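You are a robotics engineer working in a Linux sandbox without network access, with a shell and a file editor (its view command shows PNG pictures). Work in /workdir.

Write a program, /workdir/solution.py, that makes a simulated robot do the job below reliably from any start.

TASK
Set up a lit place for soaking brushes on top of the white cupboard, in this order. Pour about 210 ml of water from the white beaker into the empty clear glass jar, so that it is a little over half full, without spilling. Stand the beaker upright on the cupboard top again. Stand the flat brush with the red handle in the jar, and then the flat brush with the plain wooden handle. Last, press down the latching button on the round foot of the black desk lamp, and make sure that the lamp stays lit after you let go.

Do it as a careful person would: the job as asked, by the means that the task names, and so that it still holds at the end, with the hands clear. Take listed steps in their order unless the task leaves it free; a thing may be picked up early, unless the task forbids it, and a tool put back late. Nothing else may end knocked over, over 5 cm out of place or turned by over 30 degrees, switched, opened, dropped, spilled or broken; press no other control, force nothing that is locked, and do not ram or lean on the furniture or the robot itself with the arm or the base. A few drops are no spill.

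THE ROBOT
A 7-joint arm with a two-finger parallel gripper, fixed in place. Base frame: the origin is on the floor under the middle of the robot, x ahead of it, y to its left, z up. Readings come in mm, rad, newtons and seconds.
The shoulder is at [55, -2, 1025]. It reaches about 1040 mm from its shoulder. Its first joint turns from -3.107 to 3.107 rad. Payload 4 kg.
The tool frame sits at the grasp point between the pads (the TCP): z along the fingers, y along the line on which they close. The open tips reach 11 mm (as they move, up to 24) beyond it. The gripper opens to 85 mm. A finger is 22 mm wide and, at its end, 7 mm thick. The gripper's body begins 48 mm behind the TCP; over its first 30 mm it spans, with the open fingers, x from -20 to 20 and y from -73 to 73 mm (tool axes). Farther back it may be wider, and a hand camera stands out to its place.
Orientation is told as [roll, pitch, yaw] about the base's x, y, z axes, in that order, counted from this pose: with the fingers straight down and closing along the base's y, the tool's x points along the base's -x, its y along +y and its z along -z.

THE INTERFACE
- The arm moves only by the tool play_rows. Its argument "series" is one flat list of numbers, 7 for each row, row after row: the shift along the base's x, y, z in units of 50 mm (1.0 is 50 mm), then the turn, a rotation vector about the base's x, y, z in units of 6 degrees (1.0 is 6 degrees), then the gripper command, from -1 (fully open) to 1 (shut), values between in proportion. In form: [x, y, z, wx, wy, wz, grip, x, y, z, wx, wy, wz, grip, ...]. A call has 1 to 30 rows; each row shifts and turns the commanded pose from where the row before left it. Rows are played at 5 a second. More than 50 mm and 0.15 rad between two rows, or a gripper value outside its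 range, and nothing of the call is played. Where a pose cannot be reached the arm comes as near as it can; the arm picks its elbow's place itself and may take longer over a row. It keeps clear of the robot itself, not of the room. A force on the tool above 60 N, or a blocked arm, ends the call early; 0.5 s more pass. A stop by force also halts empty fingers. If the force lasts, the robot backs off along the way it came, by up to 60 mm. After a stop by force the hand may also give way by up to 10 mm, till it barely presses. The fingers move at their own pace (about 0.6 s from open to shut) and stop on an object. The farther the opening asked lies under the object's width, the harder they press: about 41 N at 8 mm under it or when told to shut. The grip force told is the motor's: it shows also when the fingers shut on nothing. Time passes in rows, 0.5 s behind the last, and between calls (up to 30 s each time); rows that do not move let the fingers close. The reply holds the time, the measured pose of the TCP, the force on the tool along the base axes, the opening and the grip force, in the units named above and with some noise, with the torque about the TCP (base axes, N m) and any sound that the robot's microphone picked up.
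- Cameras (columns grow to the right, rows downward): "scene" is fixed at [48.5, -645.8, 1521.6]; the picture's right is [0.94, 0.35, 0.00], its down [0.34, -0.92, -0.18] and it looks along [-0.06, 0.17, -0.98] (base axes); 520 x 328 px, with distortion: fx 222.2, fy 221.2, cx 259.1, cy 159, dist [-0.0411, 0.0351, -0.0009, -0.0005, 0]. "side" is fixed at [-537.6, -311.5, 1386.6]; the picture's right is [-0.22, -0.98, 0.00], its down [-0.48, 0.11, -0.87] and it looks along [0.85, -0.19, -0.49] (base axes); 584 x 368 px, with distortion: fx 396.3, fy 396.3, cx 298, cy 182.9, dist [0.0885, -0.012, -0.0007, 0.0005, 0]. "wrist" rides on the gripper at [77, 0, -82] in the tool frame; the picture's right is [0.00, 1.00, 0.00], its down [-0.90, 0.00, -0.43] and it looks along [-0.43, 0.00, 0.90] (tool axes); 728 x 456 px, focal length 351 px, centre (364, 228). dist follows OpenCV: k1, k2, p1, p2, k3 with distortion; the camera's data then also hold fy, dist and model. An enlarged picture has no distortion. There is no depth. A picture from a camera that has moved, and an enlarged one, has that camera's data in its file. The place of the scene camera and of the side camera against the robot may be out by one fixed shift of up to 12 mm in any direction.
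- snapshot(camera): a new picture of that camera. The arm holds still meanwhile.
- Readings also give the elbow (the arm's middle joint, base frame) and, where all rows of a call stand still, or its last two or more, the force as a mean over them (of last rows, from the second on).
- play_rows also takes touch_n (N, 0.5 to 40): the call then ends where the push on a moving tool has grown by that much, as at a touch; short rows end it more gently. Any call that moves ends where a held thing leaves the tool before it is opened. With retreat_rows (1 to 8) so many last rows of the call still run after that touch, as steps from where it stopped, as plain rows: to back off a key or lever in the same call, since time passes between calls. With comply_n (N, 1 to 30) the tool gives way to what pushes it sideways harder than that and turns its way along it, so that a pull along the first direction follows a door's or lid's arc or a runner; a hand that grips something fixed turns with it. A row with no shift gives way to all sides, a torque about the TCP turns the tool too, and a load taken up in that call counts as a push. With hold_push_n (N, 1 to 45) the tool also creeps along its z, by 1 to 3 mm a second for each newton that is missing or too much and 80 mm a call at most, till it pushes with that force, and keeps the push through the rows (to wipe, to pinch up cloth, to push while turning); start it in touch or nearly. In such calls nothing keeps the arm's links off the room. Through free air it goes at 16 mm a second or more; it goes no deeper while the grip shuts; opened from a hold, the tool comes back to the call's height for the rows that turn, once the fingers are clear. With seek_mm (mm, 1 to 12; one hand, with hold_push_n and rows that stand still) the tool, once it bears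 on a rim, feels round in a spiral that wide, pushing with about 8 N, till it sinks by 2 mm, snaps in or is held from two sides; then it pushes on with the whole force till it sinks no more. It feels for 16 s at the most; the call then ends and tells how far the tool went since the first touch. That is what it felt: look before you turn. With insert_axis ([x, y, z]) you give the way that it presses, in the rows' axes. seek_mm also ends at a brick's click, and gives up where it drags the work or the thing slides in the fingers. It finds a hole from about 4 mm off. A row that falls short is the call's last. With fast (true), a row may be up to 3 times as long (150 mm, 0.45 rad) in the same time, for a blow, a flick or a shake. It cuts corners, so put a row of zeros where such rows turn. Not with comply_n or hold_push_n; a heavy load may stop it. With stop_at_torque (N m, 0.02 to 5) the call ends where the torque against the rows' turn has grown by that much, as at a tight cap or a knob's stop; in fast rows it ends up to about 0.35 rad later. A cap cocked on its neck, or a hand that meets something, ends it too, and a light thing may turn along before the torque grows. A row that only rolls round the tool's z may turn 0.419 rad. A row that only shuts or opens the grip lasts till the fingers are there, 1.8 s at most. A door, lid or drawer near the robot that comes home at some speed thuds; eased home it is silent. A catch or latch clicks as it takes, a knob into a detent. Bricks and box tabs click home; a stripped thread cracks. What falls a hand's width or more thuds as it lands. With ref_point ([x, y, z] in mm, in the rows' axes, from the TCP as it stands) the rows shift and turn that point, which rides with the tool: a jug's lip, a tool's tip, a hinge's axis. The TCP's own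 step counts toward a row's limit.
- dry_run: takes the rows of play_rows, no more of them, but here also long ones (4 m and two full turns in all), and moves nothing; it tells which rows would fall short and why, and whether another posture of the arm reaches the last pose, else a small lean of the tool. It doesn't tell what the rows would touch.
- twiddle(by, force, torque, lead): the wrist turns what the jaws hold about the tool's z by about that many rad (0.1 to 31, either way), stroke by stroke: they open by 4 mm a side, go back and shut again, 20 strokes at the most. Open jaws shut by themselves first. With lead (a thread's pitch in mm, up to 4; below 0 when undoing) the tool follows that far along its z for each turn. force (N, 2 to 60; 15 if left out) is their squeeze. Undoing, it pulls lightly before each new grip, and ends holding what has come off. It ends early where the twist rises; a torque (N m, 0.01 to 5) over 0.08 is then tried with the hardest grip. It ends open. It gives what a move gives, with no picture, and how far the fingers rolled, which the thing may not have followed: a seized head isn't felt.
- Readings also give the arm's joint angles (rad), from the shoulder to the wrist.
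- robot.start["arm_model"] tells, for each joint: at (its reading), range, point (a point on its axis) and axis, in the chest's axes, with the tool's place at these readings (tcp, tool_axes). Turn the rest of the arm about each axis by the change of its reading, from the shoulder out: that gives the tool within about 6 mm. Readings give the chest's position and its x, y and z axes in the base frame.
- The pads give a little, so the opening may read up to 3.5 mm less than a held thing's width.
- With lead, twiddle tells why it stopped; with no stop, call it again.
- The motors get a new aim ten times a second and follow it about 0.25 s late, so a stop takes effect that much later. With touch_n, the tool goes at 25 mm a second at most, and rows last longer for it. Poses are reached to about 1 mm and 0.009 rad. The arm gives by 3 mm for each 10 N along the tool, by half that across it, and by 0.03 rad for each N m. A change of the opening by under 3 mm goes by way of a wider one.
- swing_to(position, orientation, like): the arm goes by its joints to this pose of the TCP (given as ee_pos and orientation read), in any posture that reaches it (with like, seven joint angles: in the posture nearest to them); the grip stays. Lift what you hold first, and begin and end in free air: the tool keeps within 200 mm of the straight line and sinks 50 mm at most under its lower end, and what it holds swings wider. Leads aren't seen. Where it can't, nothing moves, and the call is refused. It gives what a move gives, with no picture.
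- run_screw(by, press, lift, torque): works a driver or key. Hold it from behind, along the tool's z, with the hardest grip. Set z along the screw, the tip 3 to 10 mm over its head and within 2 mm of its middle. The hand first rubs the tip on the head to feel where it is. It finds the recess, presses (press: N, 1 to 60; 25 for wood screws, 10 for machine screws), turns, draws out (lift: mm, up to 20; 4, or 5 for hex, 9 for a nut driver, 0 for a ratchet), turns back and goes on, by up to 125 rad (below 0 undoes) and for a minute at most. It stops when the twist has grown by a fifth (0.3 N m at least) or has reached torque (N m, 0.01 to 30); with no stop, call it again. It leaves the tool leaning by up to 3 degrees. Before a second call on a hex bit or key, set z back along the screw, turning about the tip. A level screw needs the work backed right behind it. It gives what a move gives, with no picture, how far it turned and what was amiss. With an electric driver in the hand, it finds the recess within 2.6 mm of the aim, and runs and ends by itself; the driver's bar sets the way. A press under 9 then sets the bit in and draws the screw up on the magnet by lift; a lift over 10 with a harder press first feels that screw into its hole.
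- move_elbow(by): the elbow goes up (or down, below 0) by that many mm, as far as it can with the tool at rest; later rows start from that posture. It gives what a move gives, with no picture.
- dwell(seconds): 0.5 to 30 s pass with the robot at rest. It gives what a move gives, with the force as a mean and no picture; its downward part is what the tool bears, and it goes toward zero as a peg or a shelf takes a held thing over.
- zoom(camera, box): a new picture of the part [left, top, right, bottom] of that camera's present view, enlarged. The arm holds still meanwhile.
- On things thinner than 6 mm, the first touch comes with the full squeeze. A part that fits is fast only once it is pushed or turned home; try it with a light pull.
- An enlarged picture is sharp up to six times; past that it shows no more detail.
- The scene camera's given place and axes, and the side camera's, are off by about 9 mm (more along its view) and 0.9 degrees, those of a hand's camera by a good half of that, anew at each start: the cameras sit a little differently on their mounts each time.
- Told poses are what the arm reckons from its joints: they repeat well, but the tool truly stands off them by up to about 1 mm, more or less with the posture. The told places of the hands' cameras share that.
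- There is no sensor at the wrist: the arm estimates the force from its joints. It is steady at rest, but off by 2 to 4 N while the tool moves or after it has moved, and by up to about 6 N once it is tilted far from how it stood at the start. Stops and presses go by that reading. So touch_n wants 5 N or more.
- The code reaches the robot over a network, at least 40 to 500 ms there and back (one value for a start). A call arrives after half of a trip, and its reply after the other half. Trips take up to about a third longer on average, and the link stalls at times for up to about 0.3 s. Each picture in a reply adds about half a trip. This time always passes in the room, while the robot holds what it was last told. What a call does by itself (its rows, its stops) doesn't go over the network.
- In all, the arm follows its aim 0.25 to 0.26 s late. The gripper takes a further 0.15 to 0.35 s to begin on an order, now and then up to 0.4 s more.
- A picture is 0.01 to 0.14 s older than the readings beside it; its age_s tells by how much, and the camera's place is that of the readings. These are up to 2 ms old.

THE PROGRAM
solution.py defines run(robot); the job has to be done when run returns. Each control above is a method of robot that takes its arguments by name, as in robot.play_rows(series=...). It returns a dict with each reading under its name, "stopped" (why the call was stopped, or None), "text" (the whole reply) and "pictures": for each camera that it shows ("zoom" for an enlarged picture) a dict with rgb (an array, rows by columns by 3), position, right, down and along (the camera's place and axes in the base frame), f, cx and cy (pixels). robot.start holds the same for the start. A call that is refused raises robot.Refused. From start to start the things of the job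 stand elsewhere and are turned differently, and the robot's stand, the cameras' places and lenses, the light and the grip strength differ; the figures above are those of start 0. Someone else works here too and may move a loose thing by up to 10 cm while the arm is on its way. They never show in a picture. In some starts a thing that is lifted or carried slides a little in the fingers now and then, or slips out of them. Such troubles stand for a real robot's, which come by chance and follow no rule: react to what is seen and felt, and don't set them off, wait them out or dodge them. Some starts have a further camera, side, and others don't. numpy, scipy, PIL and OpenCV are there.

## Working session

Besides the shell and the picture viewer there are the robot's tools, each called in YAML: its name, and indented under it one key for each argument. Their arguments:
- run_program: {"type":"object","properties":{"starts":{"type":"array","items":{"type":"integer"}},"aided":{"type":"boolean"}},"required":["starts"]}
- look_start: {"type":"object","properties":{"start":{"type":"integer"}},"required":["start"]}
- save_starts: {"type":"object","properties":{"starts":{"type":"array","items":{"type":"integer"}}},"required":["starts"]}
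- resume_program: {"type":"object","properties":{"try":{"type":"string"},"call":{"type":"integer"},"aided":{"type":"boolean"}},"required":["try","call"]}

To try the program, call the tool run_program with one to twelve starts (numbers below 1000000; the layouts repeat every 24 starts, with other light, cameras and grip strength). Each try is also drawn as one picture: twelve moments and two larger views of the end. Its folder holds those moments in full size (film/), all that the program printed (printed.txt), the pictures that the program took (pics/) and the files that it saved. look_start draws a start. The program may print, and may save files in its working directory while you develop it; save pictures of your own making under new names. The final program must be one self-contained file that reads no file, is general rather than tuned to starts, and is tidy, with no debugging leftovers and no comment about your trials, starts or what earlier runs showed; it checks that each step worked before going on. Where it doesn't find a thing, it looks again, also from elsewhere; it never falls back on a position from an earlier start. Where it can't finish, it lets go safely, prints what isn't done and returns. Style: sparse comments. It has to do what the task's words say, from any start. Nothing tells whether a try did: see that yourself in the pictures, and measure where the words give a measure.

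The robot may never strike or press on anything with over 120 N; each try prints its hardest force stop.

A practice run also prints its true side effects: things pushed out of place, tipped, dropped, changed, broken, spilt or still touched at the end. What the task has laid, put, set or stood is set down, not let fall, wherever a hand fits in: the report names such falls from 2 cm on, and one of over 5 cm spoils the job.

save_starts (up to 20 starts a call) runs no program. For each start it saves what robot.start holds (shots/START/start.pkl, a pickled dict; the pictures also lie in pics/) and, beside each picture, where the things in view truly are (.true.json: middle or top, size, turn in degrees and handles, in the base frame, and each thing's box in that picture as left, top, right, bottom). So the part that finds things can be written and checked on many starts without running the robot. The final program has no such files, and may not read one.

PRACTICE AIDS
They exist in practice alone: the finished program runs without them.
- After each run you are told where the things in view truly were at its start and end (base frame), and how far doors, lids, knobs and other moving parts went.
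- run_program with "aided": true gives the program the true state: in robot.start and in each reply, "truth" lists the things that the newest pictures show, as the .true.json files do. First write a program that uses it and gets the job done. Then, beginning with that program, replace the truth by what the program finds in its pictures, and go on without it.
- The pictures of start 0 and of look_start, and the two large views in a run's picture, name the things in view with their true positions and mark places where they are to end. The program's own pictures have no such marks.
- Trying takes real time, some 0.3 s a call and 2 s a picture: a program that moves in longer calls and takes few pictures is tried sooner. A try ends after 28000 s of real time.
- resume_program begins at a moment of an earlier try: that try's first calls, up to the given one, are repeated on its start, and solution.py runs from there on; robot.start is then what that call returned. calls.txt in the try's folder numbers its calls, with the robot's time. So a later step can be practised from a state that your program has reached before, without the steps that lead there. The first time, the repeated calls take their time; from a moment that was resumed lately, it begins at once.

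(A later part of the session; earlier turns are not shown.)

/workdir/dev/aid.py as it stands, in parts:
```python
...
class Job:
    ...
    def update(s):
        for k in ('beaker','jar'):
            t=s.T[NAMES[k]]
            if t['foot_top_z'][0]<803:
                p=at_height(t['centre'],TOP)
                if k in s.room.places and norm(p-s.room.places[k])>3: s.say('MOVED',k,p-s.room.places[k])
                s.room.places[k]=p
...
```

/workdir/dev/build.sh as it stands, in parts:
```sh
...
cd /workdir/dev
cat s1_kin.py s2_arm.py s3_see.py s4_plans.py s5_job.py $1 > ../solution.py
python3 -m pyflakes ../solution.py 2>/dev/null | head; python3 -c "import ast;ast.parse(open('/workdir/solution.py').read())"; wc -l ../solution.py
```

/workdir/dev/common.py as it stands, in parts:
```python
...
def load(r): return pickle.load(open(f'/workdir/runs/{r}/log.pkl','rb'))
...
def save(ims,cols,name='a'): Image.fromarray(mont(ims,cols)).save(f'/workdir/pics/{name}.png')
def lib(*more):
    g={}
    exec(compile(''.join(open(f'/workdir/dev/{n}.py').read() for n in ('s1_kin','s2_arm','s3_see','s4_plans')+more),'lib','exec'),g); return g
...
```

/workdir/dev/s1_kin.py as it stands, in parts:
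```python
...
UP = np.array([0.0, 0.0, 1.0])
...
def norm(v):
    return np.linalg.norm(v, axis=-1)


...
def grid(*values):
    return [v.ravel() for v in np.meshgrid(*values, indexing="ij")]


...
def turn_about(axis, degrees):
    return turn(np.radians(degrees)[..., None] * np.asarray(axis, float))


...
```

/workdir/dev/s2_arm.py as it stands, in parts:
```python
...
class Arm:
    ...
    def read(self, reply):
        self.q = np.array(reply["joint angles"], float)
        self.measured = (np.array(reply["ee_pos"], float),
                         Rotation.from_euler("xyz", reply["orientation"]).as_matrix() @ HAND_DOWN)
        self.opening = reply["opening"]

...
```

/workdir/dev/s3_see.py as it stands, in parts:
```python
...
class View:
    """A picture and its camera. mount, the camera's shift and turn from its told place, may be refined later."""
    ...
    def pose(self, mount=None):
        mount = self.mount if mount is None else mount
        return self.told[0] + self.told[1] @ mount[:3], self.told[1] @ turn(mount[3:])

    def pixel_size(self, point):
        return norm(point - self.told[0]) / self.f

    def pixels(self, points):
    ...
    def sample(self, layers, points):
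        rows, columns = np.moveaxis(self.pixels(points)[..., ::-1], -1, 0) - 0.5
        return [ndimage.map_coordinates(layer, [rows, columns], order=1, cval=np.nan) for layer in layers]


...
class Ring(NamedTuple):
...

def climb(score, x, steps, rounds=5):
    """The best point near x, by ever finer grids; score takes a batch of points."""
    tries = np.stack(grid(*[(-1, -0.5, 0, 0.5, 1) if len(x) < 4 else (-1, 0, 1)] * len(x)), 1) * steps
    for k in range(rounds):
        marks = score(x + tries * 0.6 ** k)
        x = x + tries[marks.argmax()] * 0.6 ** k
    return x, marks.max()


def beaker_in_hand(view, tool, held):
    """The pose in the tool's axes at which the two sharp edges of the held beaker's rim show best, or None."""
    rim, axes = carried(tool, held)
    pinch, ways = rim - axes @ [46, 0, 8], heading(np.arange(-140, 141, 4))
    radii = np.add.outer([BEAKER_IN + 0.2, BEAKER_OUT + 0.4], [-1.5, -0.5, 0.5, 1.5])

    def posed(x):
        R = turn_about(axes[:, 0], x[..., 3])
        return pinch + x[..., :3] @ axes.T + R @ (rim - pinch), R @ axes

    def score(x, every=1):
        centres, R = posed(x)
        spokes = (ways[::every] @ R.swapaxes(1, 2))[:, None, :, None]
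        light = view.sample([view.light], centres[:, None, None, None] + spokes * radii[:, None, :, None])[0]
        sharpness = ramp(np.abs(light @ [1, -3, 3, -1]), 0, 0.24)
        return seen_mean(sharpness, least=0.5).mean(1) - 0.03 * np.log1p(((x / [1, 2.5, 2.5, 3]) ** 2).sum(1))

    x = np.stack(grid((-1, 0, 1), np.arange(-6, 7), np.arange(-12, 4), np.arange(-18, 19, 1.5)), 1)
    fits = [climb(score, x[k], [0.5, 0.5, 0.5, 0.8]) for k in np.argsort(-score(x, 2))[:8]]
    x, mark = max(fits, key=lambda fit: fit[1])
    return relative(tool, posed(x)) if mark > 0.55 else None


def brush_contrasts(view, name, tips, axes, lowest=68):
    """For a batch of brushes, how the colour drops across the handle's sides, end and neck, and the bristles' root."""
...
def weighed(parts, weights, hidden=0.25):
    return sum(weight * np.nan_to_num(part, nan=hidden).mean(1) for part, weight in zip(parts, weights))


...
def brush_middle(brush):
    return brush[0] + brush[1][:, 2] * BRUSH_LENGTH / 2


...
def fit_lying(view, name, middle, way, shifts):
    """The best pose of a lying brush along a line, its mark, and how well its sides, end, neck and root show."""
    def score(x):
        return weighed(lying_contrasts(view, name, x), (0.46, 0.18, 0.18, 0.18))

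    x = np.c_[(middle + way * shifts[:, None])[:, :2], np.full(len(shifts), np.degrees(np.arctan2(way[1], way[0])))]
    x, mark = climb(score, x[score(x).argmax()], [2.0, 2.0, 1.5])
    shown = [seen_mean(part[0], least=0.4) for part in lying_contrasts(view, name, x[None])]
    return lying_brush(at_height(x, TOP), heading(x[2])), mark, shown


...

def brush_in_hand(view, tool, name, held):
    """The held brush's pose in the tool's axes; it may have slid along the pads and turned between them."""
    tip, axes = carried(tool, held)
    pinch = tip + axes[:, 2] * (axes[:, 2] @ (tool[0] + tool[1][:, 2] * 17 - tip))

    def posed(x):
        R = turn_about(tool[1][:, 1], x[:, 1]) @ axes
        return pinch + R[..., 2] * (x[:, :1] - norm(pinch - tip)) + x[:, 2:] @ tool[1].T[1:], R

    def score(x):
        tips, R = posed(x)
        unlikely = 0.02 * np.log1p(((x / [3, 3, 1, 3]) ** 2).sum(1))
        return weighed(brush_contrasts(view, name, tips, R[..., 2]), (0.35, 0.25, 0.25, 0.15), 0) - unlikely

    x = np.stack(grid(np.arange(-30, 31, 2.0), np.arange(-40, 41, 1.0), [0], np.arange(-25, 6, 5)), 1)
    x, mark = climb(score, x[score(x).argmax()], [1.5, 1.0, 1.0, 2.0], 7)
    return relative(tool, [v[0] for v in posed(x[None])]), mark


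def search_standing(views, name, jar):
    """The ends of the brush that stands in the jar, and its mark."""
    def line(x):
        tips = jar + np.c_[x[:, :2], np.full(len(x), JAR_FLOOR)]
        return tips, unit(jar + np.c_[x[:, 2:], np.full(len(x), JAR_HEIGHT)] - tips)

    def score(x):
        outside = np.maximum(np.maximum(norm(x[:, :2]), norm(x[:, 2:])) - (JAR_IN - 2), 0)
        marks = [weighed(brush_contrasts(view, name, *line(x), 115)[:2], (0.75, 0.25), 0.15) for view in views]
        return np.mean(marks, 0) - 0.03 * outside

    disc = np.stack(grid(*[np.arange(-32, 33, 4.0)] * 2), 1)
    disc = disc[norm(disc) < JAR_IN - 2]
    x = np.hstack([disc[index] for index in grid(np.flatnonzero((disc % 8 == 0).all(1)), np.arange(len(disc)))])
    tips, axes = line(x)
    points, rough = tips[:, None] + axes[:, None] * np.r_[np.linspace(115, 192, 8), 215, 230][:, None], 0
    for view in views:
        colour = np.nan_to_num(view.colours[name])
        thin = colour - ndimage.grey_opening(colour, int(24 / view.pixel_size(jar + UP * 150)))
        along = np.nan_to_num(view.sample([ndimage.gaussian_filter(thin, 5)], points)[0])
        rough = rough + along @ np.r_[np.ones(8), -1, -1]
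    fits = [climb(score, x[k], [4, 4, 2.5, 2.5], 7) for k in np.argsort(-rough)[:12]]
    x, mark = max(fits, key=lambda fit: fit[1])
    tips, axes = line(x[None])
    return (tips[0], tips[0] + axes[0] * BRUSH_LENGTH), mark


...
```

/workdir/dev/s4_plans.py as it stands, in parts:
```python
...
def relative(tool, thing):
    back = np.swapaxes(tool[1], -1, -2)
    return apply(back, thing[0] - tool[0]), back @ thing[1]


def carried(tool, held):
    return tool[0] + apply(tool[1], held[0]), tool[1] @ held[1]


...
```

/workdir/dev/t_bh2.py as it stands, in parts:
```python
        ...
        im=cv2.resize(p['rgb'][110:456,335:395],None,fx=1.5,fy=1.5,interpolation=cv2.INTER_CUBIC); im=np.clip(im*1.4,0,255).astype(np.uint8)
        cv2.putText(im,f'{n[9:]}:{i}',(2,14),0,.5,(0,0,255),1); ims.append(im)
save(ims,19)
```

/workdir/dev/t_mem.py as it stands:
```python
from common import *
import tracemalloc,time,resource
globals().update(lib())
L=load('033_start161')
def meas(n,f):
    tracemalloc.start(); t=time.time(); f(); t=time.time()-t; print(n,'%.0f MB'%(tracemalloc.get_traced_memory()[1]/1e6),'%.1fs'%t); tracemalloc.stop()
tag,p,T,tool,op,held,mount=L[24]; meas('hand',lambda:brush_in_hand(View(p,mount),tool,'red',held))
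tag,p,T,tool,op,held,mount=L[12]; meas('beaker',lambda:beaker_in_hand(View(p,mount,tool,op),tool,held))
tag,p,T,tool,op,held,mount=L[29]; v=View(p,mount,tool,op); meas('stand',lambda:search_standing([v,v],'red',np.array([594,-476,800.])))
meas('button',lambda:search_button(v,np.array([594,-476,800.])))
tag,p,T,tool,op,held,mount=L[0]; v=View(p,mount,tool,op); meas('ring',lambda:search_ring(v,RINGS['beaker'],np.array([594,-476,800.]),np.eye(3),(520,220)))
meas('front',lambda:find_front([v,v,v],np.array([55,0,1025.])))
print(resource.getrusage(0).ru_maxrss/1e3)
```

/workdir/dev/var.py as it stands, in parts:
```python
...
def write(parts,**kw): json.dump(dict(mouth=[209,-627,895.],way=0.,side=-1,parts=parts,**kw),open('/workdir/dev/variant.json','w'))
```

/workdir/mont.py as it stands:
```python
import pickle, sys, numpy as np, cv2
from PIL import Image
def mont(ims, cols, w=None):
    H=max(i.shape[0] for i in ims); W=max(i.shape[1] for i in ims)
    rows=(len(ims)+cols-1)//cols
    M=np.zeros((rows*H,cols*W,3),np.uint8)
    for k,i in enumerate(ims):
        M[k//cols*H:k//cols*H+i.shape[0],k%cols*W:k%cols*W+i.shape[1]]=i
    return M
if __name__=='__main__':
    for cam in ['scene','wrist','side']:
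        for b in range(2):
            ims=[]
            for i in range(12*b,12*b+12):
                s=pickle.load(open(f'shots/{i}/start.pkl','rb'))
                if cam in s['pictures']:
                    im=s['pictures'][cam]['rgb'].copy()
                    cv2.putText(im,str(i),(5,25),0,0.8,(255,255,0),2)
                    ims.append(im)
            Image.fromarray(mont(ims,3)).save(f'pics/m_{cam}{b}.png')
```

View /workdir/pics/b.png

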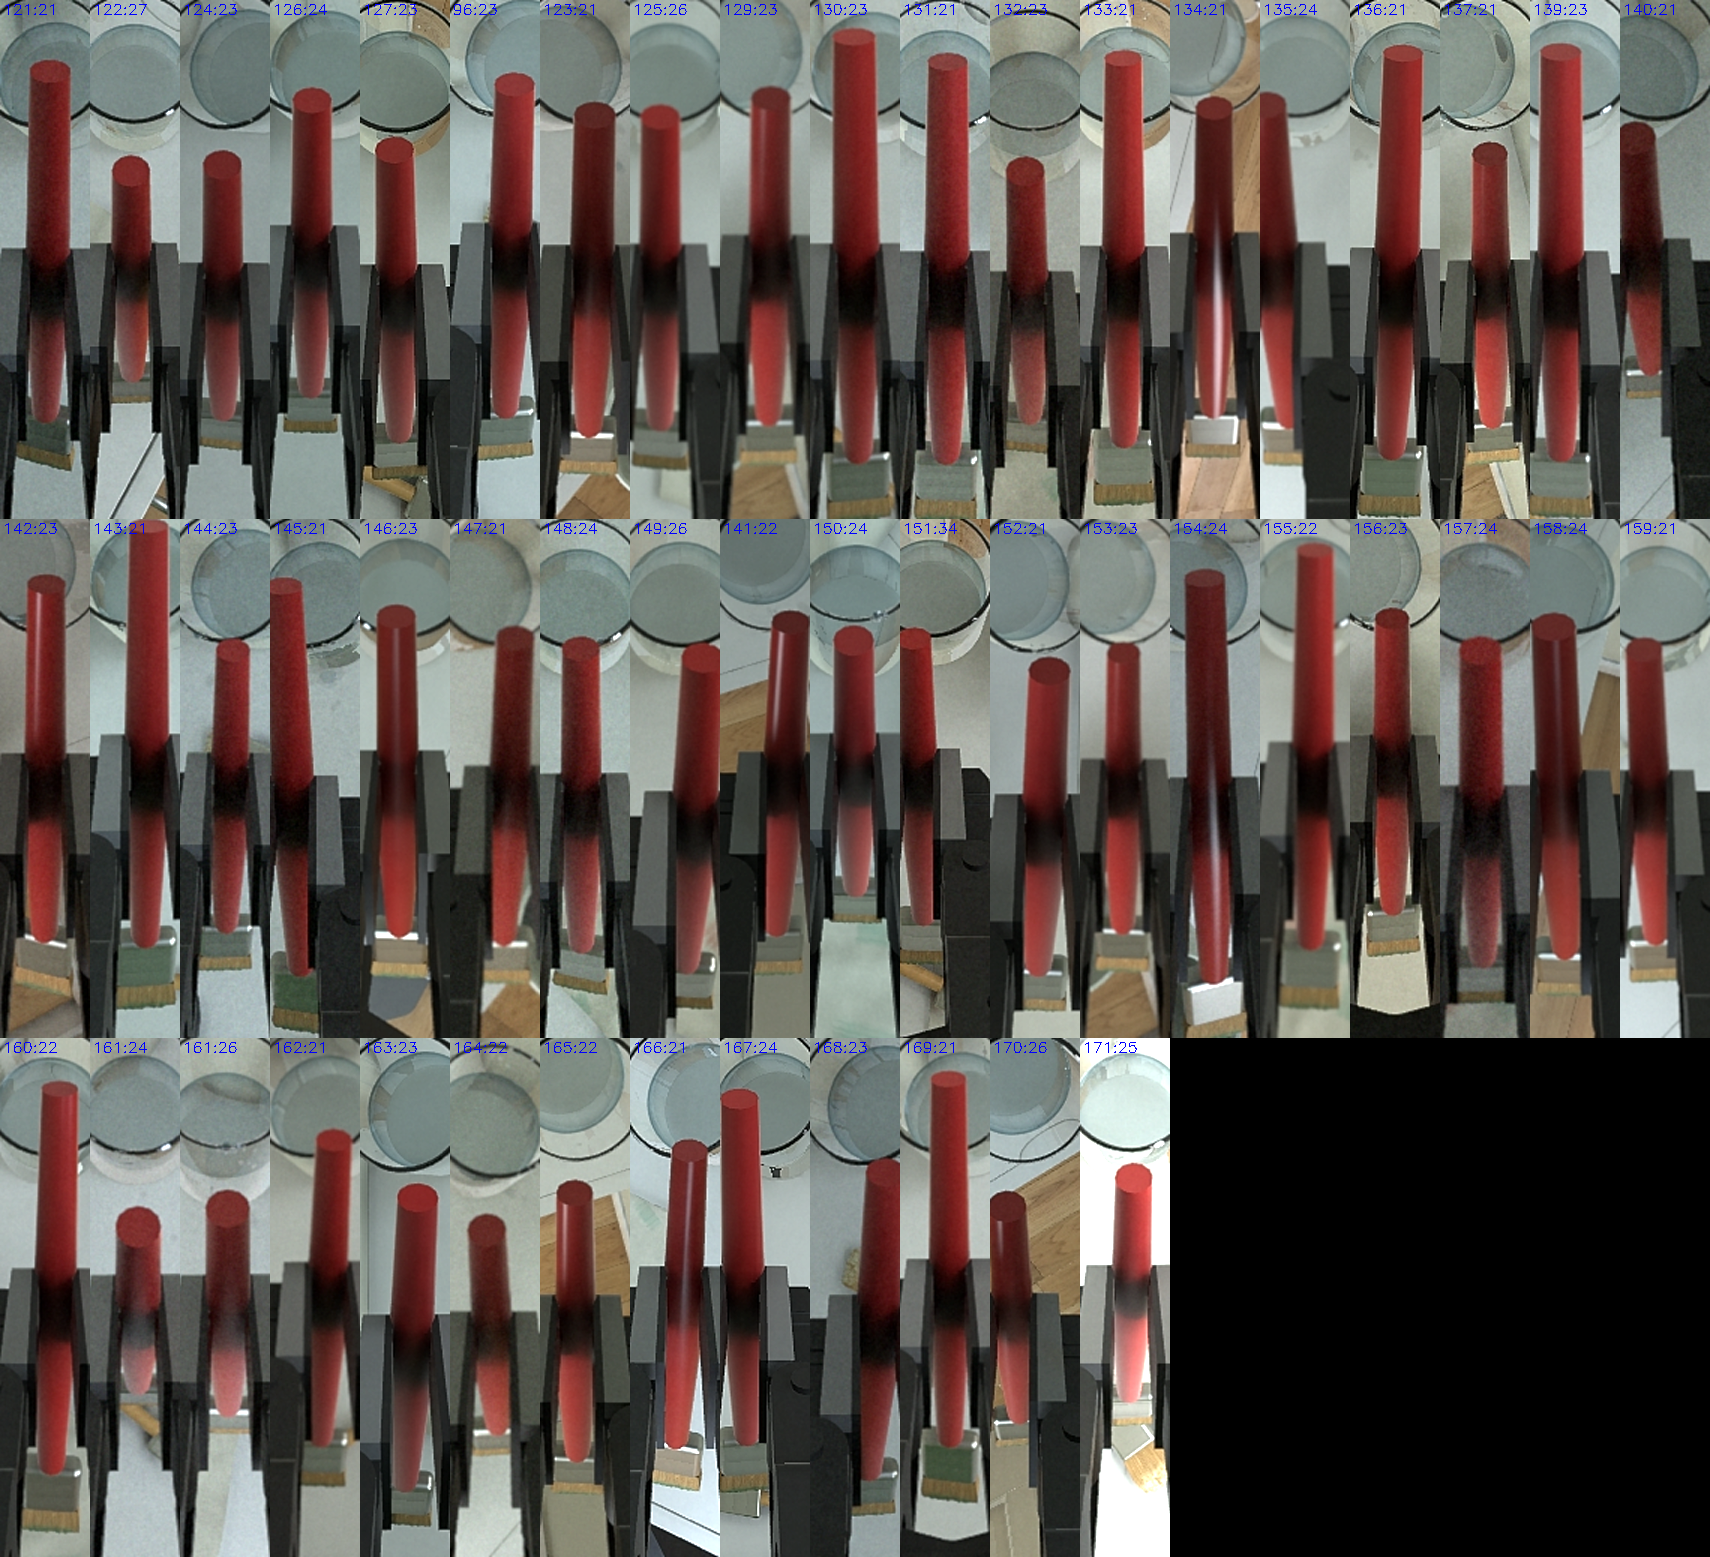

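View /workdir/pics/a.png

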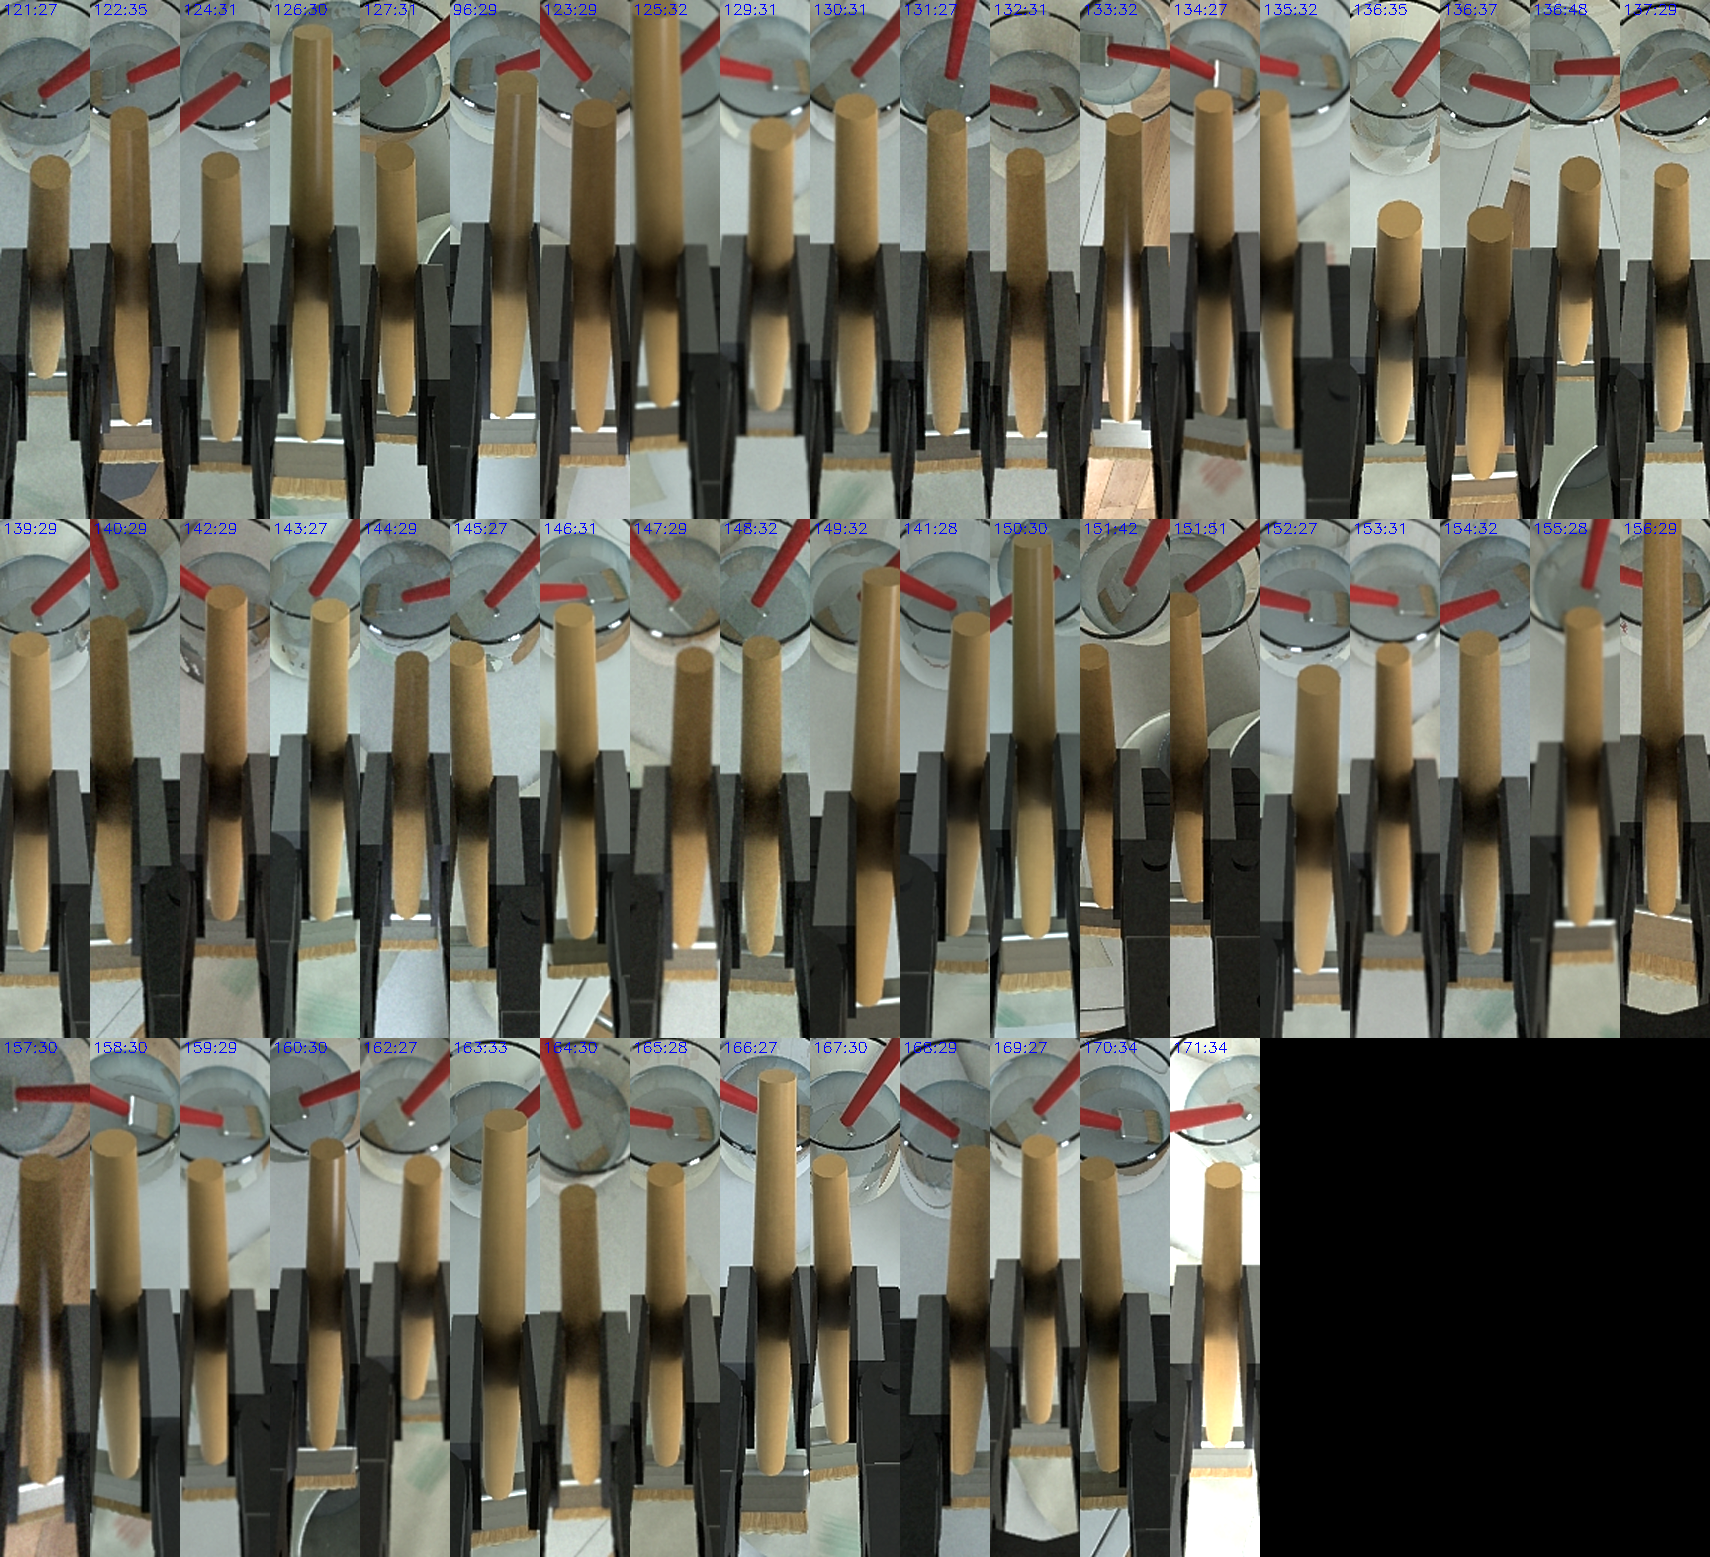

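```bash
cd /workdir/dev; cat > t_bh3.py <<'E'
from common import *
globals().update(lib()); D=pickle.load(open('bh.pkl','rb'))
NAMES={'red':'red flat brush','wood':'wooden paste brush'}
def fit(view, tool, name, held, B=0.0, V=0, P=0.02):
    tip, axes = carried(tool, held)
    pinch = tip + axes[:, 2] * (axes[:, 2] @ (tool[0] + tool[1][:, 2] * 17 - tip))
    shade = view.pixels(tool[0] + tool[1] @ [-11, 0, 14])[1]
    def posed(x):
        R = turn_about(tool[1][:, 1], x[:, 1]) @ axes
        return pinch + R[..., 2] * (x[:, :1] - norm(pinch - tip)) + x[:, 2:] @ tool[1].T[1:], R
    def score(x):
        tips, R = posed(x)
        unlikely = P * np.log1p(((x / [3, 3, 1, 3]) ** 2).sum(1))
        parts=list(brush_contrasts(view, name, tips, R[..., 2]))
        if V:
            ok=(view.pixels(tips+R[...,2]*60)[:,1]>shade)[:,None]; parts[2]=parts[2]*ok; parts[3]=parts[3]*ok
        beyond = view.sample([view.colours[name]], tips[:, None] + view.pose()[1][:, 1] * np.arange(6, 49, 6)[:, None])[0]
        return weighed(parts+[beyond], (0.35, 0.25, 0.25, 0.15,-B), 0) - unlikely
    X = np.stack(grid(np.arange(-30, 31, 2.0), np.arange(-40, 41, 1.0), [0], np.arange(-25, 6, 5)), 1)
    s=score(X); x, mark = climb(score, X[s.argmax()], [1.5, 1.0, 1.0, 2.0], 7)
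    far=norm(posed(X)[0]-posed(x[None])[0])>25; x2,m2=climb(score,X[far][s[far].argmax()],[1.5, 1.0, 1.0, 2.0], 7)
    if norm(posed(x2[None])[0]-posed(x[None])[0])[0]<15: m2=s[far].max()
    return relative(tool, [v[0] for v in posed(x[None])]), mark, x, mark-m2
kw=eval('dict(%s)'%sys.argv[1]); R=[]
for n,i,name,(tag,p,T,tool,op,held,mount) in D:
    if n=='033_start161': held=[d for d in D if d[0]==n][0][3][5]
    h,m,x,mg=fit(View(p,mount),tool,name,held,**kw); t=T.get(NAMES[name])
    e=norm(brush_middle(carried(tool,h))-t['centre']) if t else np.nan; R.append((m,mg,e))
    if mg<0.12 or e>5 or n=='033_start161' or m<.5: print(n,i,name,'x',x.round(1),'tip',h[0].round(0),'m %.2f margin %.2f err %.1f'%(m,mg,e))
print(sys.argv[1],[np.nanpercentile(R,q,axis=0) for q in(0,10,50,90,100)])
E
(python3 t_bh3.py "B=0" > /tmp/o1; python3 t_bh3.py "B=0.3" > /tmp/o3) & (python3 t_bh3.py "V=1" > /tmp/o2;  python3 t_bh3.py "V=1,B=0.15" > /tmp/o4); wait; tail -n 30 /tmp/o[1234] | sed 's/array//g'
```

```text
==> /tmp/o1 <==
019_start132 23 red x [-1.3  5.1  0.6 -0.1] tip [-137.    0.   88.] m 0.66 margin 0.08 err 0.8
019_start132 24 red x [-0.9 -0.1  0.1  0.1] tip [-138.    1.   88.] m 0.61 margin 0.05 err 2.1
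019_start133 32 wood x [-0.9  0.7 -0.1 -0.6] tip [-141.   -0.   78.] m 0.60 margin 0.09 err 0.5
019_start134 28 wood x [-0.1  0.1  0.1 -0. ] tip [-141.    1.   77.] m 0.69 margin 0.10 err 0.9
019_start136 35 wood x [ -5.3   8.9  -0.1 -19.6] tip [-136.    0.   79.] m 0.48 margin 0.02 err 5.3
019_start136 36 wood x [-0.5  0.6  0.2  0. ] tip [-92.   0. 118.] m 0.56 margin 0.09 err 29.9
019_start136 37 wood x [-27.8 -24.7  -0.8 -12.7] tip [-151.   -0.   68.] m 0.63 margin 0.09 err 4.4
019_start136 48 wood x [-1.6  5.   0.1 -0.3] tip [-123.    0.  112.] m 0.62 margin 0.10 err 0.9
019_start136 49 wood x [-1.1  1.9 -0.1 -0.7] tip [-121.   -0.  117.] m 0.51 margin 0.10 err 0.6
019_start137 29 wood x [-0.1  4.5  0.9 -8.3] tip [-137.    1.   79.] m 0.66 margin 0.08 err 8.8
026_start146 31 wood x [-3.9 -7.1 -0.7 -0.1] tip [-150.    0.   58.] m 0.65 margin 0.04 err nan
026_start146 33 wood x [-0.2  0.1 -0.2 -0.6] tip [-146.   -0.   78.] m 0.69 margin 0.11 err nan
032_start150 24 red x [-4.2 -1.7  0.2 -1.6] tip [-135.   -0.   96.] m 0.66 margin 0.11 err nan
032_start152 22 red x [-0.8 -0.  -0.3 -0.7] tip [-142.   -0.   78.] m 0.71 margin 0.11 err nan
032_start154 34 wood x [  2.2   4.3  -0.8 -13.1] tip [-132.   -1.   89.] m 0.47 margin 0.01 err nan
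032_start157 30 wood x [-2.9 -0.2  0.3  2.2] tip [-143.    0.   79.] m 0.65 margin 0.12 err nan
033_start161 24 red x [15.  21.5  0.4  6.6] tip [-83.   1. 139.] m 0.53 margin 0.00 err nan
033_start161 25 red x [20.8 22.6  1.1  4.9] tip [-77.   1. 134.] m 0.47 margin 0.03 err nan
033_start161 26 red x [-0.6  4.  -0.1 -9.9] tip [-124.    0.  100.] m 0.57 margin 0.12 err nan
033_start161 27 red x [-2.1  3.6  0.2 -8.7] tip [-126.    1.  101.] m 0.56 margin 0.02 err nan
033_start162 28 wood x [-0.9  0.  -0.3 -0.3] tip [-129.    1.  105.] m 0.56 margin 0.11 err nan
033_start163 23 red x [-2.2  1.   1.   0.1] tip [-142.    1.   79.] m 0.69 margin 0.08 err nan
033_start163 24 red x [-1.3  2.7  0.2  0.5] tip [-141.    1.   87.] m 0.62 margin 0.05 err nan
033_start164 23 red x [-1.3  0.  -0.2 -0.6] tip [-130.   -1.  104.] m 0.61 margin 0.08 err nan
033_start170 34 wood x [  6.9   4.8  -0.3 -11.5] tip [-130.   -1.   73.] m 0.63 margin -0.01 err nan
033_start170 35 wood x [-4.6 -2.5  0.6  6.2] tip [-137.    0.   75.] m 0.59 margin 0.09 err nan
033_start171 25 red x [-4.9  1.   0.5 -0.7] tip [-131.    1.  105.] m 0.60 margin 0.04 err nan
033_start171 26 red x [-0.3  4.   0.  -1.9] tip [-126.    1.  113.] m 0.48 margin 0.01 err nan
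033_start171 34 wood x [-8.2  3.8  0.2 -4.5] tip [-144.   -0.   85.] m 0.70 margin 0.11 err nan
B=0 [([ 0.47, -0.01,  0.15]), ([0.61, 0.09, 0.68]), ([0.72, 0.2 , 1.51]), ([0.84, 0.32, 4.35]), ([ 0.88,  0.39, 29.92])]

==> /tmp/o2 <==
018_start121 27 wood x [-3.2 12.   1.1 -0.3] tip [-130.    0.  107.] m 0.52 margin 0.05 err 4.0
018_start124 31 wood x [-5.2  2.2  0.6 -1.3] tip [-144.    0.   82.] m 0.71 margin 0.09 err 1.8
018_start127 31 wood x [-1.6  5.1  0.4  1.8] tip [-137.    1.   91.] m 0.68 margin 0.09 err 2.3
018_start127 32 wood x [-4.7  2.8 -0.7 -4.6] tip [-138.    0.   96.] m 0.61 margin 0.08 err 3.7
019_start129 31 wood x [-5.6  5.   0.1 -0.2] tip [-141.   -0.   90.] m 0.58 margin 0.08 err 6.9
019_start129 32 wood x [-0.1  0.1 -0.1 -0.2] tip [-141.   -1.   90.] m 0.61 margin 0.11 err 7.1
019_start133 32 wood x [-0.9  0.7 -0.1 -0.6] tip [-141.   -0.   78.] m 0.60 margin 0.09 err 0.5
019_start134 28 wood x [-0.1  0.1  0.1 -0. ] tip [-141.    1.   77.] m 0.69 margin 0.10 err 0.9
019_start136 35 wood x [ -5.3   8.9  -0.1 -19.6] tip [-136.    0.   79.] m 0.48 margin 0.07 err 5.3
019_start136 36 wood x [-0.5  0.1  0.1 -1.3] tip [-93.   0. 116.] m 0.50 margin 0.03 err 29.2
019_start136 48 wood x [-1.6  5.   0.1 -0.3] tip [-123.    0.  112.] m 0.62 margin 0.10 err 0.9
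019_start137 29 wood x [-0.1  4.5  0.9 -8.3] tip [-137.    1.   79.] m 0.66 margin 0.17 err 8.8
026_start146 31 wood x [-3.9 -7.1 -0.7 -0.1] tip [-150.    0.   58.] m 0.65 margin 0.04 err nan
026_start146 33 wood x [-0.2  0.1 -0.2 -0.6] tip [-146.   -0.   78.] m 0.69 margin 0.11 err nan
032_start150 24 red x [-4.2 -1.7  0.2 -1.6] tip [-135.   -0.   96.] m 0.66 margin 0.11 err nan
032_start151 42 wood x [-0.1  7.6 -1.  -7.6] tip [-133.   -0.   87.] m 0.70 margin 0.08 err nan
032_start154 33 wood x [-2.7  6.4  0.1 -3.6] tip [-140.   -1.   93.] m 0.58 margin 0.11 err nan
032_start154 34 wood x [  2.2   4.3  -0.8 -13.1] tip [-132.   -1.   89.] m 0.47 margin 0.01 err nan
032_start157 30 wood x [-2.9 -0.2  0.3  2.2] tip [-143.    0.   79.] m 0.65 margin 0.12 err nan
033_start161 24 red x [-4.5  7.1  0.4 -4.6] tip [-123.    1.  115.] m 0.53 margin 0.11 err nan
033_start161 25 red x [-2.5  7.9  0.5 -6. ] tip [-120.    1.  114.] m 0.44 margin 0.06 err nan
033_start161 26 red x [-0.6  4.  -0.1 -9.9] tip [-124.    0.  100.] m 0.57 margin 0.15 err nan
033_start161 27 red x [-2.1  3.6  0.2 -8.7] tip [-126.    1.  101.] m 0.56 margin 0.12 err nan
033_start170 34 wood x [  6.9   4.8  -0.3 -11.5] tip [-130.   -1.   73.] m 0.63 margin -0.01 err nan
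033_start170 35 wood x [-4.6 -2.5  0.6  6.2] tip [-137.    0.   75.] m 0.59 margin 0.09 err nan
033_start171 25 red x [-4.9  1.   0.5 -0.7] tip [-131.    1.  105.] m 0.60 margin 0.11 err nan
033_start171 26 red x [-0.3  4.   0.  -1.9] tip [-126.    1.  113.] m 0.48 margin 0.12 err nan
033_start171 34 wood x [-8.2  3.8  0.2 -4.5] tip [-144.   -0.   85.] m 0.70 margin 0.11 err nan
V=1 [([ 0.44, -0.01,  0.15]), ([0.61, 0.11, 0.68]), ([0.72, 0.21, 1.51]), ([0.84, 0.33, 4.35]), ([ 0.88,  0.39, 29.23])]

==> /tmp/o3 <==
018_start121 27 wood x [-3.2 12.   1.1 -0.3] tip [-130.    0.  107.] m 0.52 margin 0.05 err 4.0
018_start124 31 wood x [-5.2  2.2  0.6 -1.3] tip [-144.    0.   82.] m 0.71 margin 0.10 err 1.8
018_start127 31 wood x [-1.6  5.1  0.4  1.8] tip [-137.    1.   91.] m 0.68 margin 0.09 err 2.3
018_start127 32 wood x [-4.7  2.8 -0.7 -4.6] tip [-138.    0.   96.] m 0.61 margin 0.09 err 3.7
019_start129 31 wood x [-5.6  5.   0.1 -0.2] tip [-141.   -0.   90.] m 0.58 margin 0.08 err 6.9
019_start129 32 wood x [-0.1  0.1 -0.1 -0.2] tip [-141.   -1.   90.] m 0.61 margin 0.12 err 7.1
019_start133 32 wood x [ 0.   1.2  0.  -2.1] tip [-139.   -0.   77.] m 0.59 margin 0.08 err 1.5
019_start134 28 wood x [-0.1  0.1  0.1 -0. ] tip [-141.    1.   77.] m 0.69 margin 0.10 err 0.9
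019_start135 33 wood x [-0.5 -0.4 -0.2  0.1] tip [-141.   -1.   78.] m 0.61 margin 0.11 err 1.0
019_start136 35 wood x [ -5.3   8.9  -0.1 -19.6] tip [-136.    0.   79.] m 0.48 margin 0.04 err 5.3
019_start136 36 wood x [-21.8 -18.4   0.2 -13.1] tip [-138.    0.   80.] m 0.47 margin 0.03 err 3.5
019_start136 37 wood x [-27.8 -24.7  -0.8 -12.7] tip [-151.   -0.   68.] m 0.62 margin 0.05 err 4.4
019_start137 29 wood x [-0.1  4.5  0.9 -8.3] tip [-137.    1.   79.] m 0.66 margin 0.20 err 8.8
026_start145 28 wood x [-0.8 -0.4 -0.4  0.3] tip [-142.   -1.   79.] m 0.61 margin 0.10 err nan
026_start146 31 wood x [-3.9 -7.1 -0.7 -0.1] tip [-150.    0.   58.] m 0.65 margin 0.04 err nan
026_start146 33 wood x [-0.2  0.1 -0.2 -0.6] tip [-146.   -0.   78.] m 0.69 margin 0.11 err nan
032_start150 24 red x [-4.2 -1.7  0.2 -1.6] tip [-135.   -0.   96.] m 0.66 margin 0.11 err nan
032_start151 42 wood x [-0.1  7.6 -1.  -7.6] tip [-133.   -0.   87.] m 0.70 margin 0.09 err nan
032_start154 34 wood x [  2.2   4.3  -0.8 -13.1] tip [-132.   -1.   89.] m 0.47 margin 0.01 err nan
032_start158 30 wood x [-1.6  0.3  0.6 -0.6] tip [-142.    2.   77.] m 0.62 margin 0.07 err nan
032_start158 31 wood x [-0.   0.2  0.3  0. ] tip [-142.    2.   78.] m 0.60 margin 0.05 err nan
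033_start161 24 red x [-4.5  7.1  0.4 -4.6] tip [-123.    1.  115.] m 0.53 margin 0.06 err nan
033_start161 25 red x [-2.5  7.9  0.5 -6. ] tip [-120.    1.  114.] m 0.44 margin 0.03 err nan
033_start161 26 red x [-0.6  4.  -0.1 -9.9] tip [-124.    0.  100.] m 0.57 margin 0.11 err nan
033_start161 27 red x [-2.1  3.6  0.2 -8.7] tip [-126.    1.  101.] m 0.56 margin 0.12 err nan
033_start170 34 wood x [  6.9   4.8  -0.3 -11.5] tip [-130.   -1.   73.] m 0.63 margin -0.01 err nan
033_start170 35 wood x [-4.6 -2.5  0.6  6.2] tip [-137.    0.   75.] m 0.59 margin 0.09 err nan
033_start171 25 red x [-4.9  1.   0.5 -0.7] tip [-131.    1.  105.] m 0.60 margin 0.11 err nan
033_start171 26 red x [-0.3  4.   0.  -1.9] tip [-126.    1.  113.] m 0.48 margin 0.09 err nan
B=0.3 [([ 0.44, -0.01,  0.15]), ([0.61, 0.11, 0.7 ]), ([0.72, 0.2 , 1.51]), ([0.84, 0.33, 4.31]), ([0.88, 0.39, 8.77])]

==> /tmp/o4 <==
018_start124 31 wood x [-5.2  2.2  0.6 -1.3] tip [-144.    0.   82.] m 0.71 margin 0.10 err 1.8
018_start127 31 wood x [-1.6  5.1  0.4  1.8] tip [-137.    1.   91.] m 0.68 margin 0.09 err 2.3
018_start127 32 wood x [-4.7  2.8 -0.7 -4.6] tip [-138.    0.   96.] m 0.61 margin 0.09 err 3.7
019_start129 31 wood x [-5.6  5.   0.1 -0.2] tip [-141.   -0.   90.] m 0.58 margin 0.08 err 6.9
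019_start129 32 wood x [-0.1  0.1 -0.1 -0.2] tip [-141.   -1.   90.] m 0.61 margin 0.12 err 7.1
019_start133 32 wood x [-1.   0.6 -0.1 -0.4] tip [-141.   -0.   78.] m 0.60 margin 0.09 err 0.7
019_start134 28 wood x [-0.1  0.1  0.1 -0. ] tip [-141.    1.   77.] m 0.69 margin 0.10 err 0.9
019_start135 33 wood x [-0.5 -0.4 -0.2  0.1] tip [-141.   -1.   78.] m 0.61 margin 0.11 err 1.0
019_start136 35 wood x [ -5.3   8.9  -0.1 -19.6] tip [-136.    0.   79.] m 0.48 margin 0.04 err 5.3
019_start136 36 wood x [-21.8 -18.4   0.2 -13.1] tip [-138.    0.   80.] m 0.47 margin 0.03 err 3.5
019_start136 37 wood x [-27.8 -24.7  -0.8 -12.7] tip [-151.   -0.   68.] m 0.62 margin 0.04 err 4.4
019_start136 48 wood x [-1.6  5.   0.1 -0.3] tip [-123.    0.  112.] m 0.62 margin 0.11 err 0.9
019_start137 29 wood x [-0.1  4.5  0.9 -8.3] tip [-137.    1.   79.] m 0.66 margin 0.19 err 8.8
026_start146 31 wood x [-3.9 -7.1 -0.7 -0.1] tip [-150.    0.   58.] m 0.65 margin 0.04 err nan
026_start146 33 wood x [-0.2  0.1 -0.2 -0.6] tip [-146.   -0.   78.] m 0.69 margin 0.11 err nan
032_start150 24 red x [-4.2 -1.7  0.2 -1.6] tip [-135.   -0.   96.] m 0.66 margin 0.11 err nan
032_start151 42 wood x [-0.1  7.6 -1.  -7.6] tip [-133.   -0.   87.] m 0.70 margin 0.08 err nan
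032_start154 33 wood x [-2.7  6.4  0.1 -3.6] tip [-140.   -1.   93.] m 0.58 margin 0.12 err nan
032_start154 34 wood x [  2.2   4.3  -0.8 -13.1] tip [-132.   -1.   89.] m 0.47 margin 0.01 err nan
032_start158 30 wood x [-1.6  0.3  0.6 -0.6] tip [-142.    2.   77.] m 0.62 margin 0.07 err nan
033_start161 24 red x [-4.5  7.1  0.4 -4.6] tip [-123.    1.  115.] m 0.53 margin 0.14 err nan
033_start161 25 red x [-2.5  7.9  0.5 -6. ] tip [-120.    1.  114.] m 0.44 margin 0.08 err nan
033_start161 26 red x [-0.6  4.  -0.1 -9.9] tip [-124.    0.  100.] m 0.57 margin 0.11 err nan
033_start161 27 red x [-2.1  3.6  0.2 -8.7] tip [-126.    1.  101.] m 0.56 margin 0.12 err nan
033_start170 34 wood x [  6.9   4.8  -0.3 -11.5] tip [-130.   -1.   73.] m 0.63 margin -0.01 err nan
033_start170 35 wood x [-4.6 -2.5  0.6  6.2] tip [-137.    0.   75.] m 0.59 margin 0.09 err nan
033_start171 25 red x [-4.9  1.   0.5 -0.7] tip [-131.    1.  105.] m 0.60 margin 0.11 err nan
033_start171 26 red x [-0.3  4.   0.  -1.9] tip [-126.    1.  113.] m 0.48 margin 0.16 err nan
033_start171 34 wood x [-8.2  3.8  0.2 -4.5] tip [-144.   -0.   85.] m 0.70 margin 0.12 err nan
V=1,B=0.15 [([ 0.44, -0.01,  0.15]), ([0.61, 0.11, 0.68]), ([0.72, 0.21, 1.51]), ([0.84, 0.33, 4.31]), ([0.88, 0.39, 8.77])]
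```

```bash
cd /workdir/dev; python3 - <<'E'
s=open('s3_see.py').read()
a=s.index('def climb('); b=s.index('def beaker_in_hand(')
s=s[:a]+'''def climb(score, x, steps, rounds=5):
    """The best point near x and its mark, by ever finer grids; score takes a batch of points."""
    tries = np.stack(grid(*[(-1, -0.5, 0, 0.5, 1) if len(x) < 4 else (-1, 0, 1)] * len(x)), 1) * steps
    for k in range(rounds):
        marks = score(x + tries * 0.6 ** k)
        x = x + tries[marks.argmax()] * 0.6 ** k
    return x, marks.max()


def summit(score, x, steps, starts, rough=None):
    """Climbs from the most promising of many points, which are marked in small batches to spare memory."""
    marks = np.concatenate([(rough or score)(part) for part in np.array_split(x, len(x) // 400 + 1)])
    return max((climb(score, x[k], steps, 7) for k in np.argsort(-marks)[:starts]), key=lambda fit: fit[1])


'''+s[b:]
old=s[s.index("    fits = [climb(score, x[k], [0.5, 0.5, 0.5, 0.8])"):s.index("    return relative(tool, posed(x)) if mark > 0.55")]
s=s.replace(old,"    x, mark = summit(score, x, [0.5, 0.5, 0.5, 0.8], 8, lambda x: score(x, 2))\n")
old="    x, mark = climb(score, x[score(x).argmax()], [2.0, 2.0, 1.5])\n"; assert old in s
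s=s.replace(old,"    x, mark = summit(score, x, [2.0, 2.0, 1.5], 1)\n")
a=s.index('def brush_in_hand('); b=s.index('def search_standing(')
s=s[:a]+'''def brush_in_hand(view, tool, name, held):
    """The held brush's pose in the tool's axes; it may have slid along the pads and turned between them."""
    tip, axes = carried(tool, held)
    pinch = tip + axes[:, 2] * (axes[:, 2] @ (tool[0] + tool[1][:, 2] * 17 - tip))
    shade = view.pixels(tool[0] + tool[1] @ [-11, 0, 14])[1]
    below = view.pose()[1][:, 1] * np.arange(6, 49, 6)[:, None]

    def posed(x):
        R = turn_about(tool[1][:, 1], x[:, 1]) @ axes
        return pinch + R[..., 2] * (x[:, :1] - norm(pinch - tip)) + x[:, 2:] @ tool[1].T[1:], R

    def score(x):
        tips, R = posed(x)
        sides, end, neck, root = brush_contrasts(view, name, tips, R[..., 2])
        # The shade between the pads would pass for the handle's neck.
        lit = view.pixels(tips + R[..., 2] * 60)[:, 1:] > shade
        beyond = view.sample([view.colours[name]], tips[:, None] + below)[0]
        return (weighed((sides, end, neck * lit, root * lit, beyond), (0.35, 0.25, 0.25, 0.15, -0.15), 0)
                - 0.02 * np.log1p(((x / [3, 3, 1, 3]) ** 2).sum(1)))

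    x = np.stack(grid(np.arange(-30, 31, 2.0), np.arange(-40, 41, 1.0), [0], np.arange(-25, 6, 3)), 1)
    x, mark = summit(score, x, [1.5, 1.0, 1.0, 2.0], 16)
    return relative(tool, [v[0] for v in posed(x[None])]), mark


'''+s[b:]
old=s[s.index("    tips, axes = line(x)\n    points, rough"):s.index("    tips, axes = line(x[None])")]
new='''    x, mark = summit(score, x, [4, 4, 2.5, 2.5], 12, rough)
'''
s=s.replace(old,new)
old="    disc = np.stack(grid(*[np.arange(-32, 33, 4.0)] * 2), 1)\n"
s=s.replace(old,'''    def thin_parts(view):
        colour = np.nan_to_num(view.colours[name])
        thin = colour - ndimage.grey_opening(colour, int(24 / view.pixel_size(jar + UP * 150)))
        return ndimage.gaussian_filter(thin, 5)

    def rough(x):
        tips, axes = line(x)
        points = tips[:, None] + axes[:, None] * np.r_[np.linspace(115, 192, 8), 215, 230][:, None]
        return sum(np.nan_to_num(view.sample([layer], points)[0]) @ np.r_[np.ones(8), -1, -1]
                   for view, layer in zip(views, layers))

    layers = [thin_parts(view) for view in views]
'''+old)
s=s.replace('def climb(score, x, steps, rounds=5):','def climb(score, x, steps):').replace('    for k in range(rounds):\n        marks = score(x + tries','    for k in range(7):\n        marks = score(x + tries').replace('climb(score, x[k], steps, 7)','climb(score, x[k], steps)')
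open('s3_see.py','w').write(s)
E
python3 t_mem.py; cat > t_bh4.py <<'E'
from common import *
globals().update(lib()); D=pickle.load(open('bh.pkl','rb')); ims=[]; R=[]
NAMES={'red':'red flat brush','wood':'wooden paste brush'}; last=None
for n,i,name,(tag,p,T,tool,op,held,mount) in D:
    if last==(n,name,i-1) or (n=='033_start161' and last[0]==n): held=h
    last=(n,name,i)
    v=View(p,mount); h,m=brush_in_hand(v,tool,name,held); t=T.get(NAMES[name])
    e=norm(brush_middle(carried(tool,h))-t['centre']) if t else np.nan; R.append((m,e)); d=norm(h[0]-held[0])
    if e>5 or m<.5 or d>17:
        print(n,i,name,'tip',held[0].round(0),h[0].round(0),'m %.2f err %.1f'%(m,e))
        k=2; im=cv2.resize(p['rgb'][110:456,320:410],None,fx=k,fy=k,interpolation=cv2.INTER_CUBIC); im=np.clip(im*1.5,0,255).astype(np.uint8)
        for hh,c,dx in((held,(0,200,0),-60),(h,(0,0,255),60)):
            tip,Q=carried(tool,hh)
            for z in(0,29,60,200):
                u=(v.pixels(tip+Q[:,2]*z)-[320,110])*k; cv2.line(im,(int(u[0]),int(u[1])),(int(u[0]+dx),int(u[1])),c,1)
        cv2.putText(im,f'{n[9:]}:{i}',(2,14),0,.5,(0,0,255),1); ims.append(im)
print([np.nanpercentile(R,q,axis=0) for q in(0,10,50,90,100)]); save(ims,10)
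E
python3 t_bh4.py
```

```text
hand 18 MB 1.0s
beaker 20 MB 0.5s
stand 5 MB 0.5s
button 26 MB 0.1s
ring 76 MB 0.5s
front 7 MB 0.3s
258.212
018_start121 21 red tip [-137.   -0.   52.] [-133.    0.   71.] m 0.77 err 1.5
018_start121 27 wood tip [-141.   -1.   77.] [-128.    0.  105.] m 0.52 err 1.6
019_start136 35 wood tip [-142.    0.   74.] [-140.    0.   81.] m 0.49 err 1.2
026_start142 29 wood tip [-137.   -0.   52.] [-133.    1.   78.] m 0.72 err nan
026_start146 31 wood tip [-141.    1.   75.] [-150.    0.   58.] m 0.65 err nan
026_start146 32 wood tip [-150.    0.   58.] [-145.   -0.   78.] m 0.66 err nan
032_start154 34 wood tip [-138.   -1.   92.] [-140.   -1.   94.] m 0.49 err nan
033_start161 25 red tip [-123.    1.  115.] [-123.    1.  116.] m 0.49 err nan
033_start167 24 red tip [-137.   -1.   52.] [-134.   -1.   69.] m 0.82 err nan
033_start171 26 red tip [-131.    1.  105.] [-128.    1.  114.] m 0.49 err nan
[array([0.49, 0.13]), array([0.61, 0.69]), array([0.73, 1.39]), array([0.84, 3.  ]), array([0.88, 4.23])]
```

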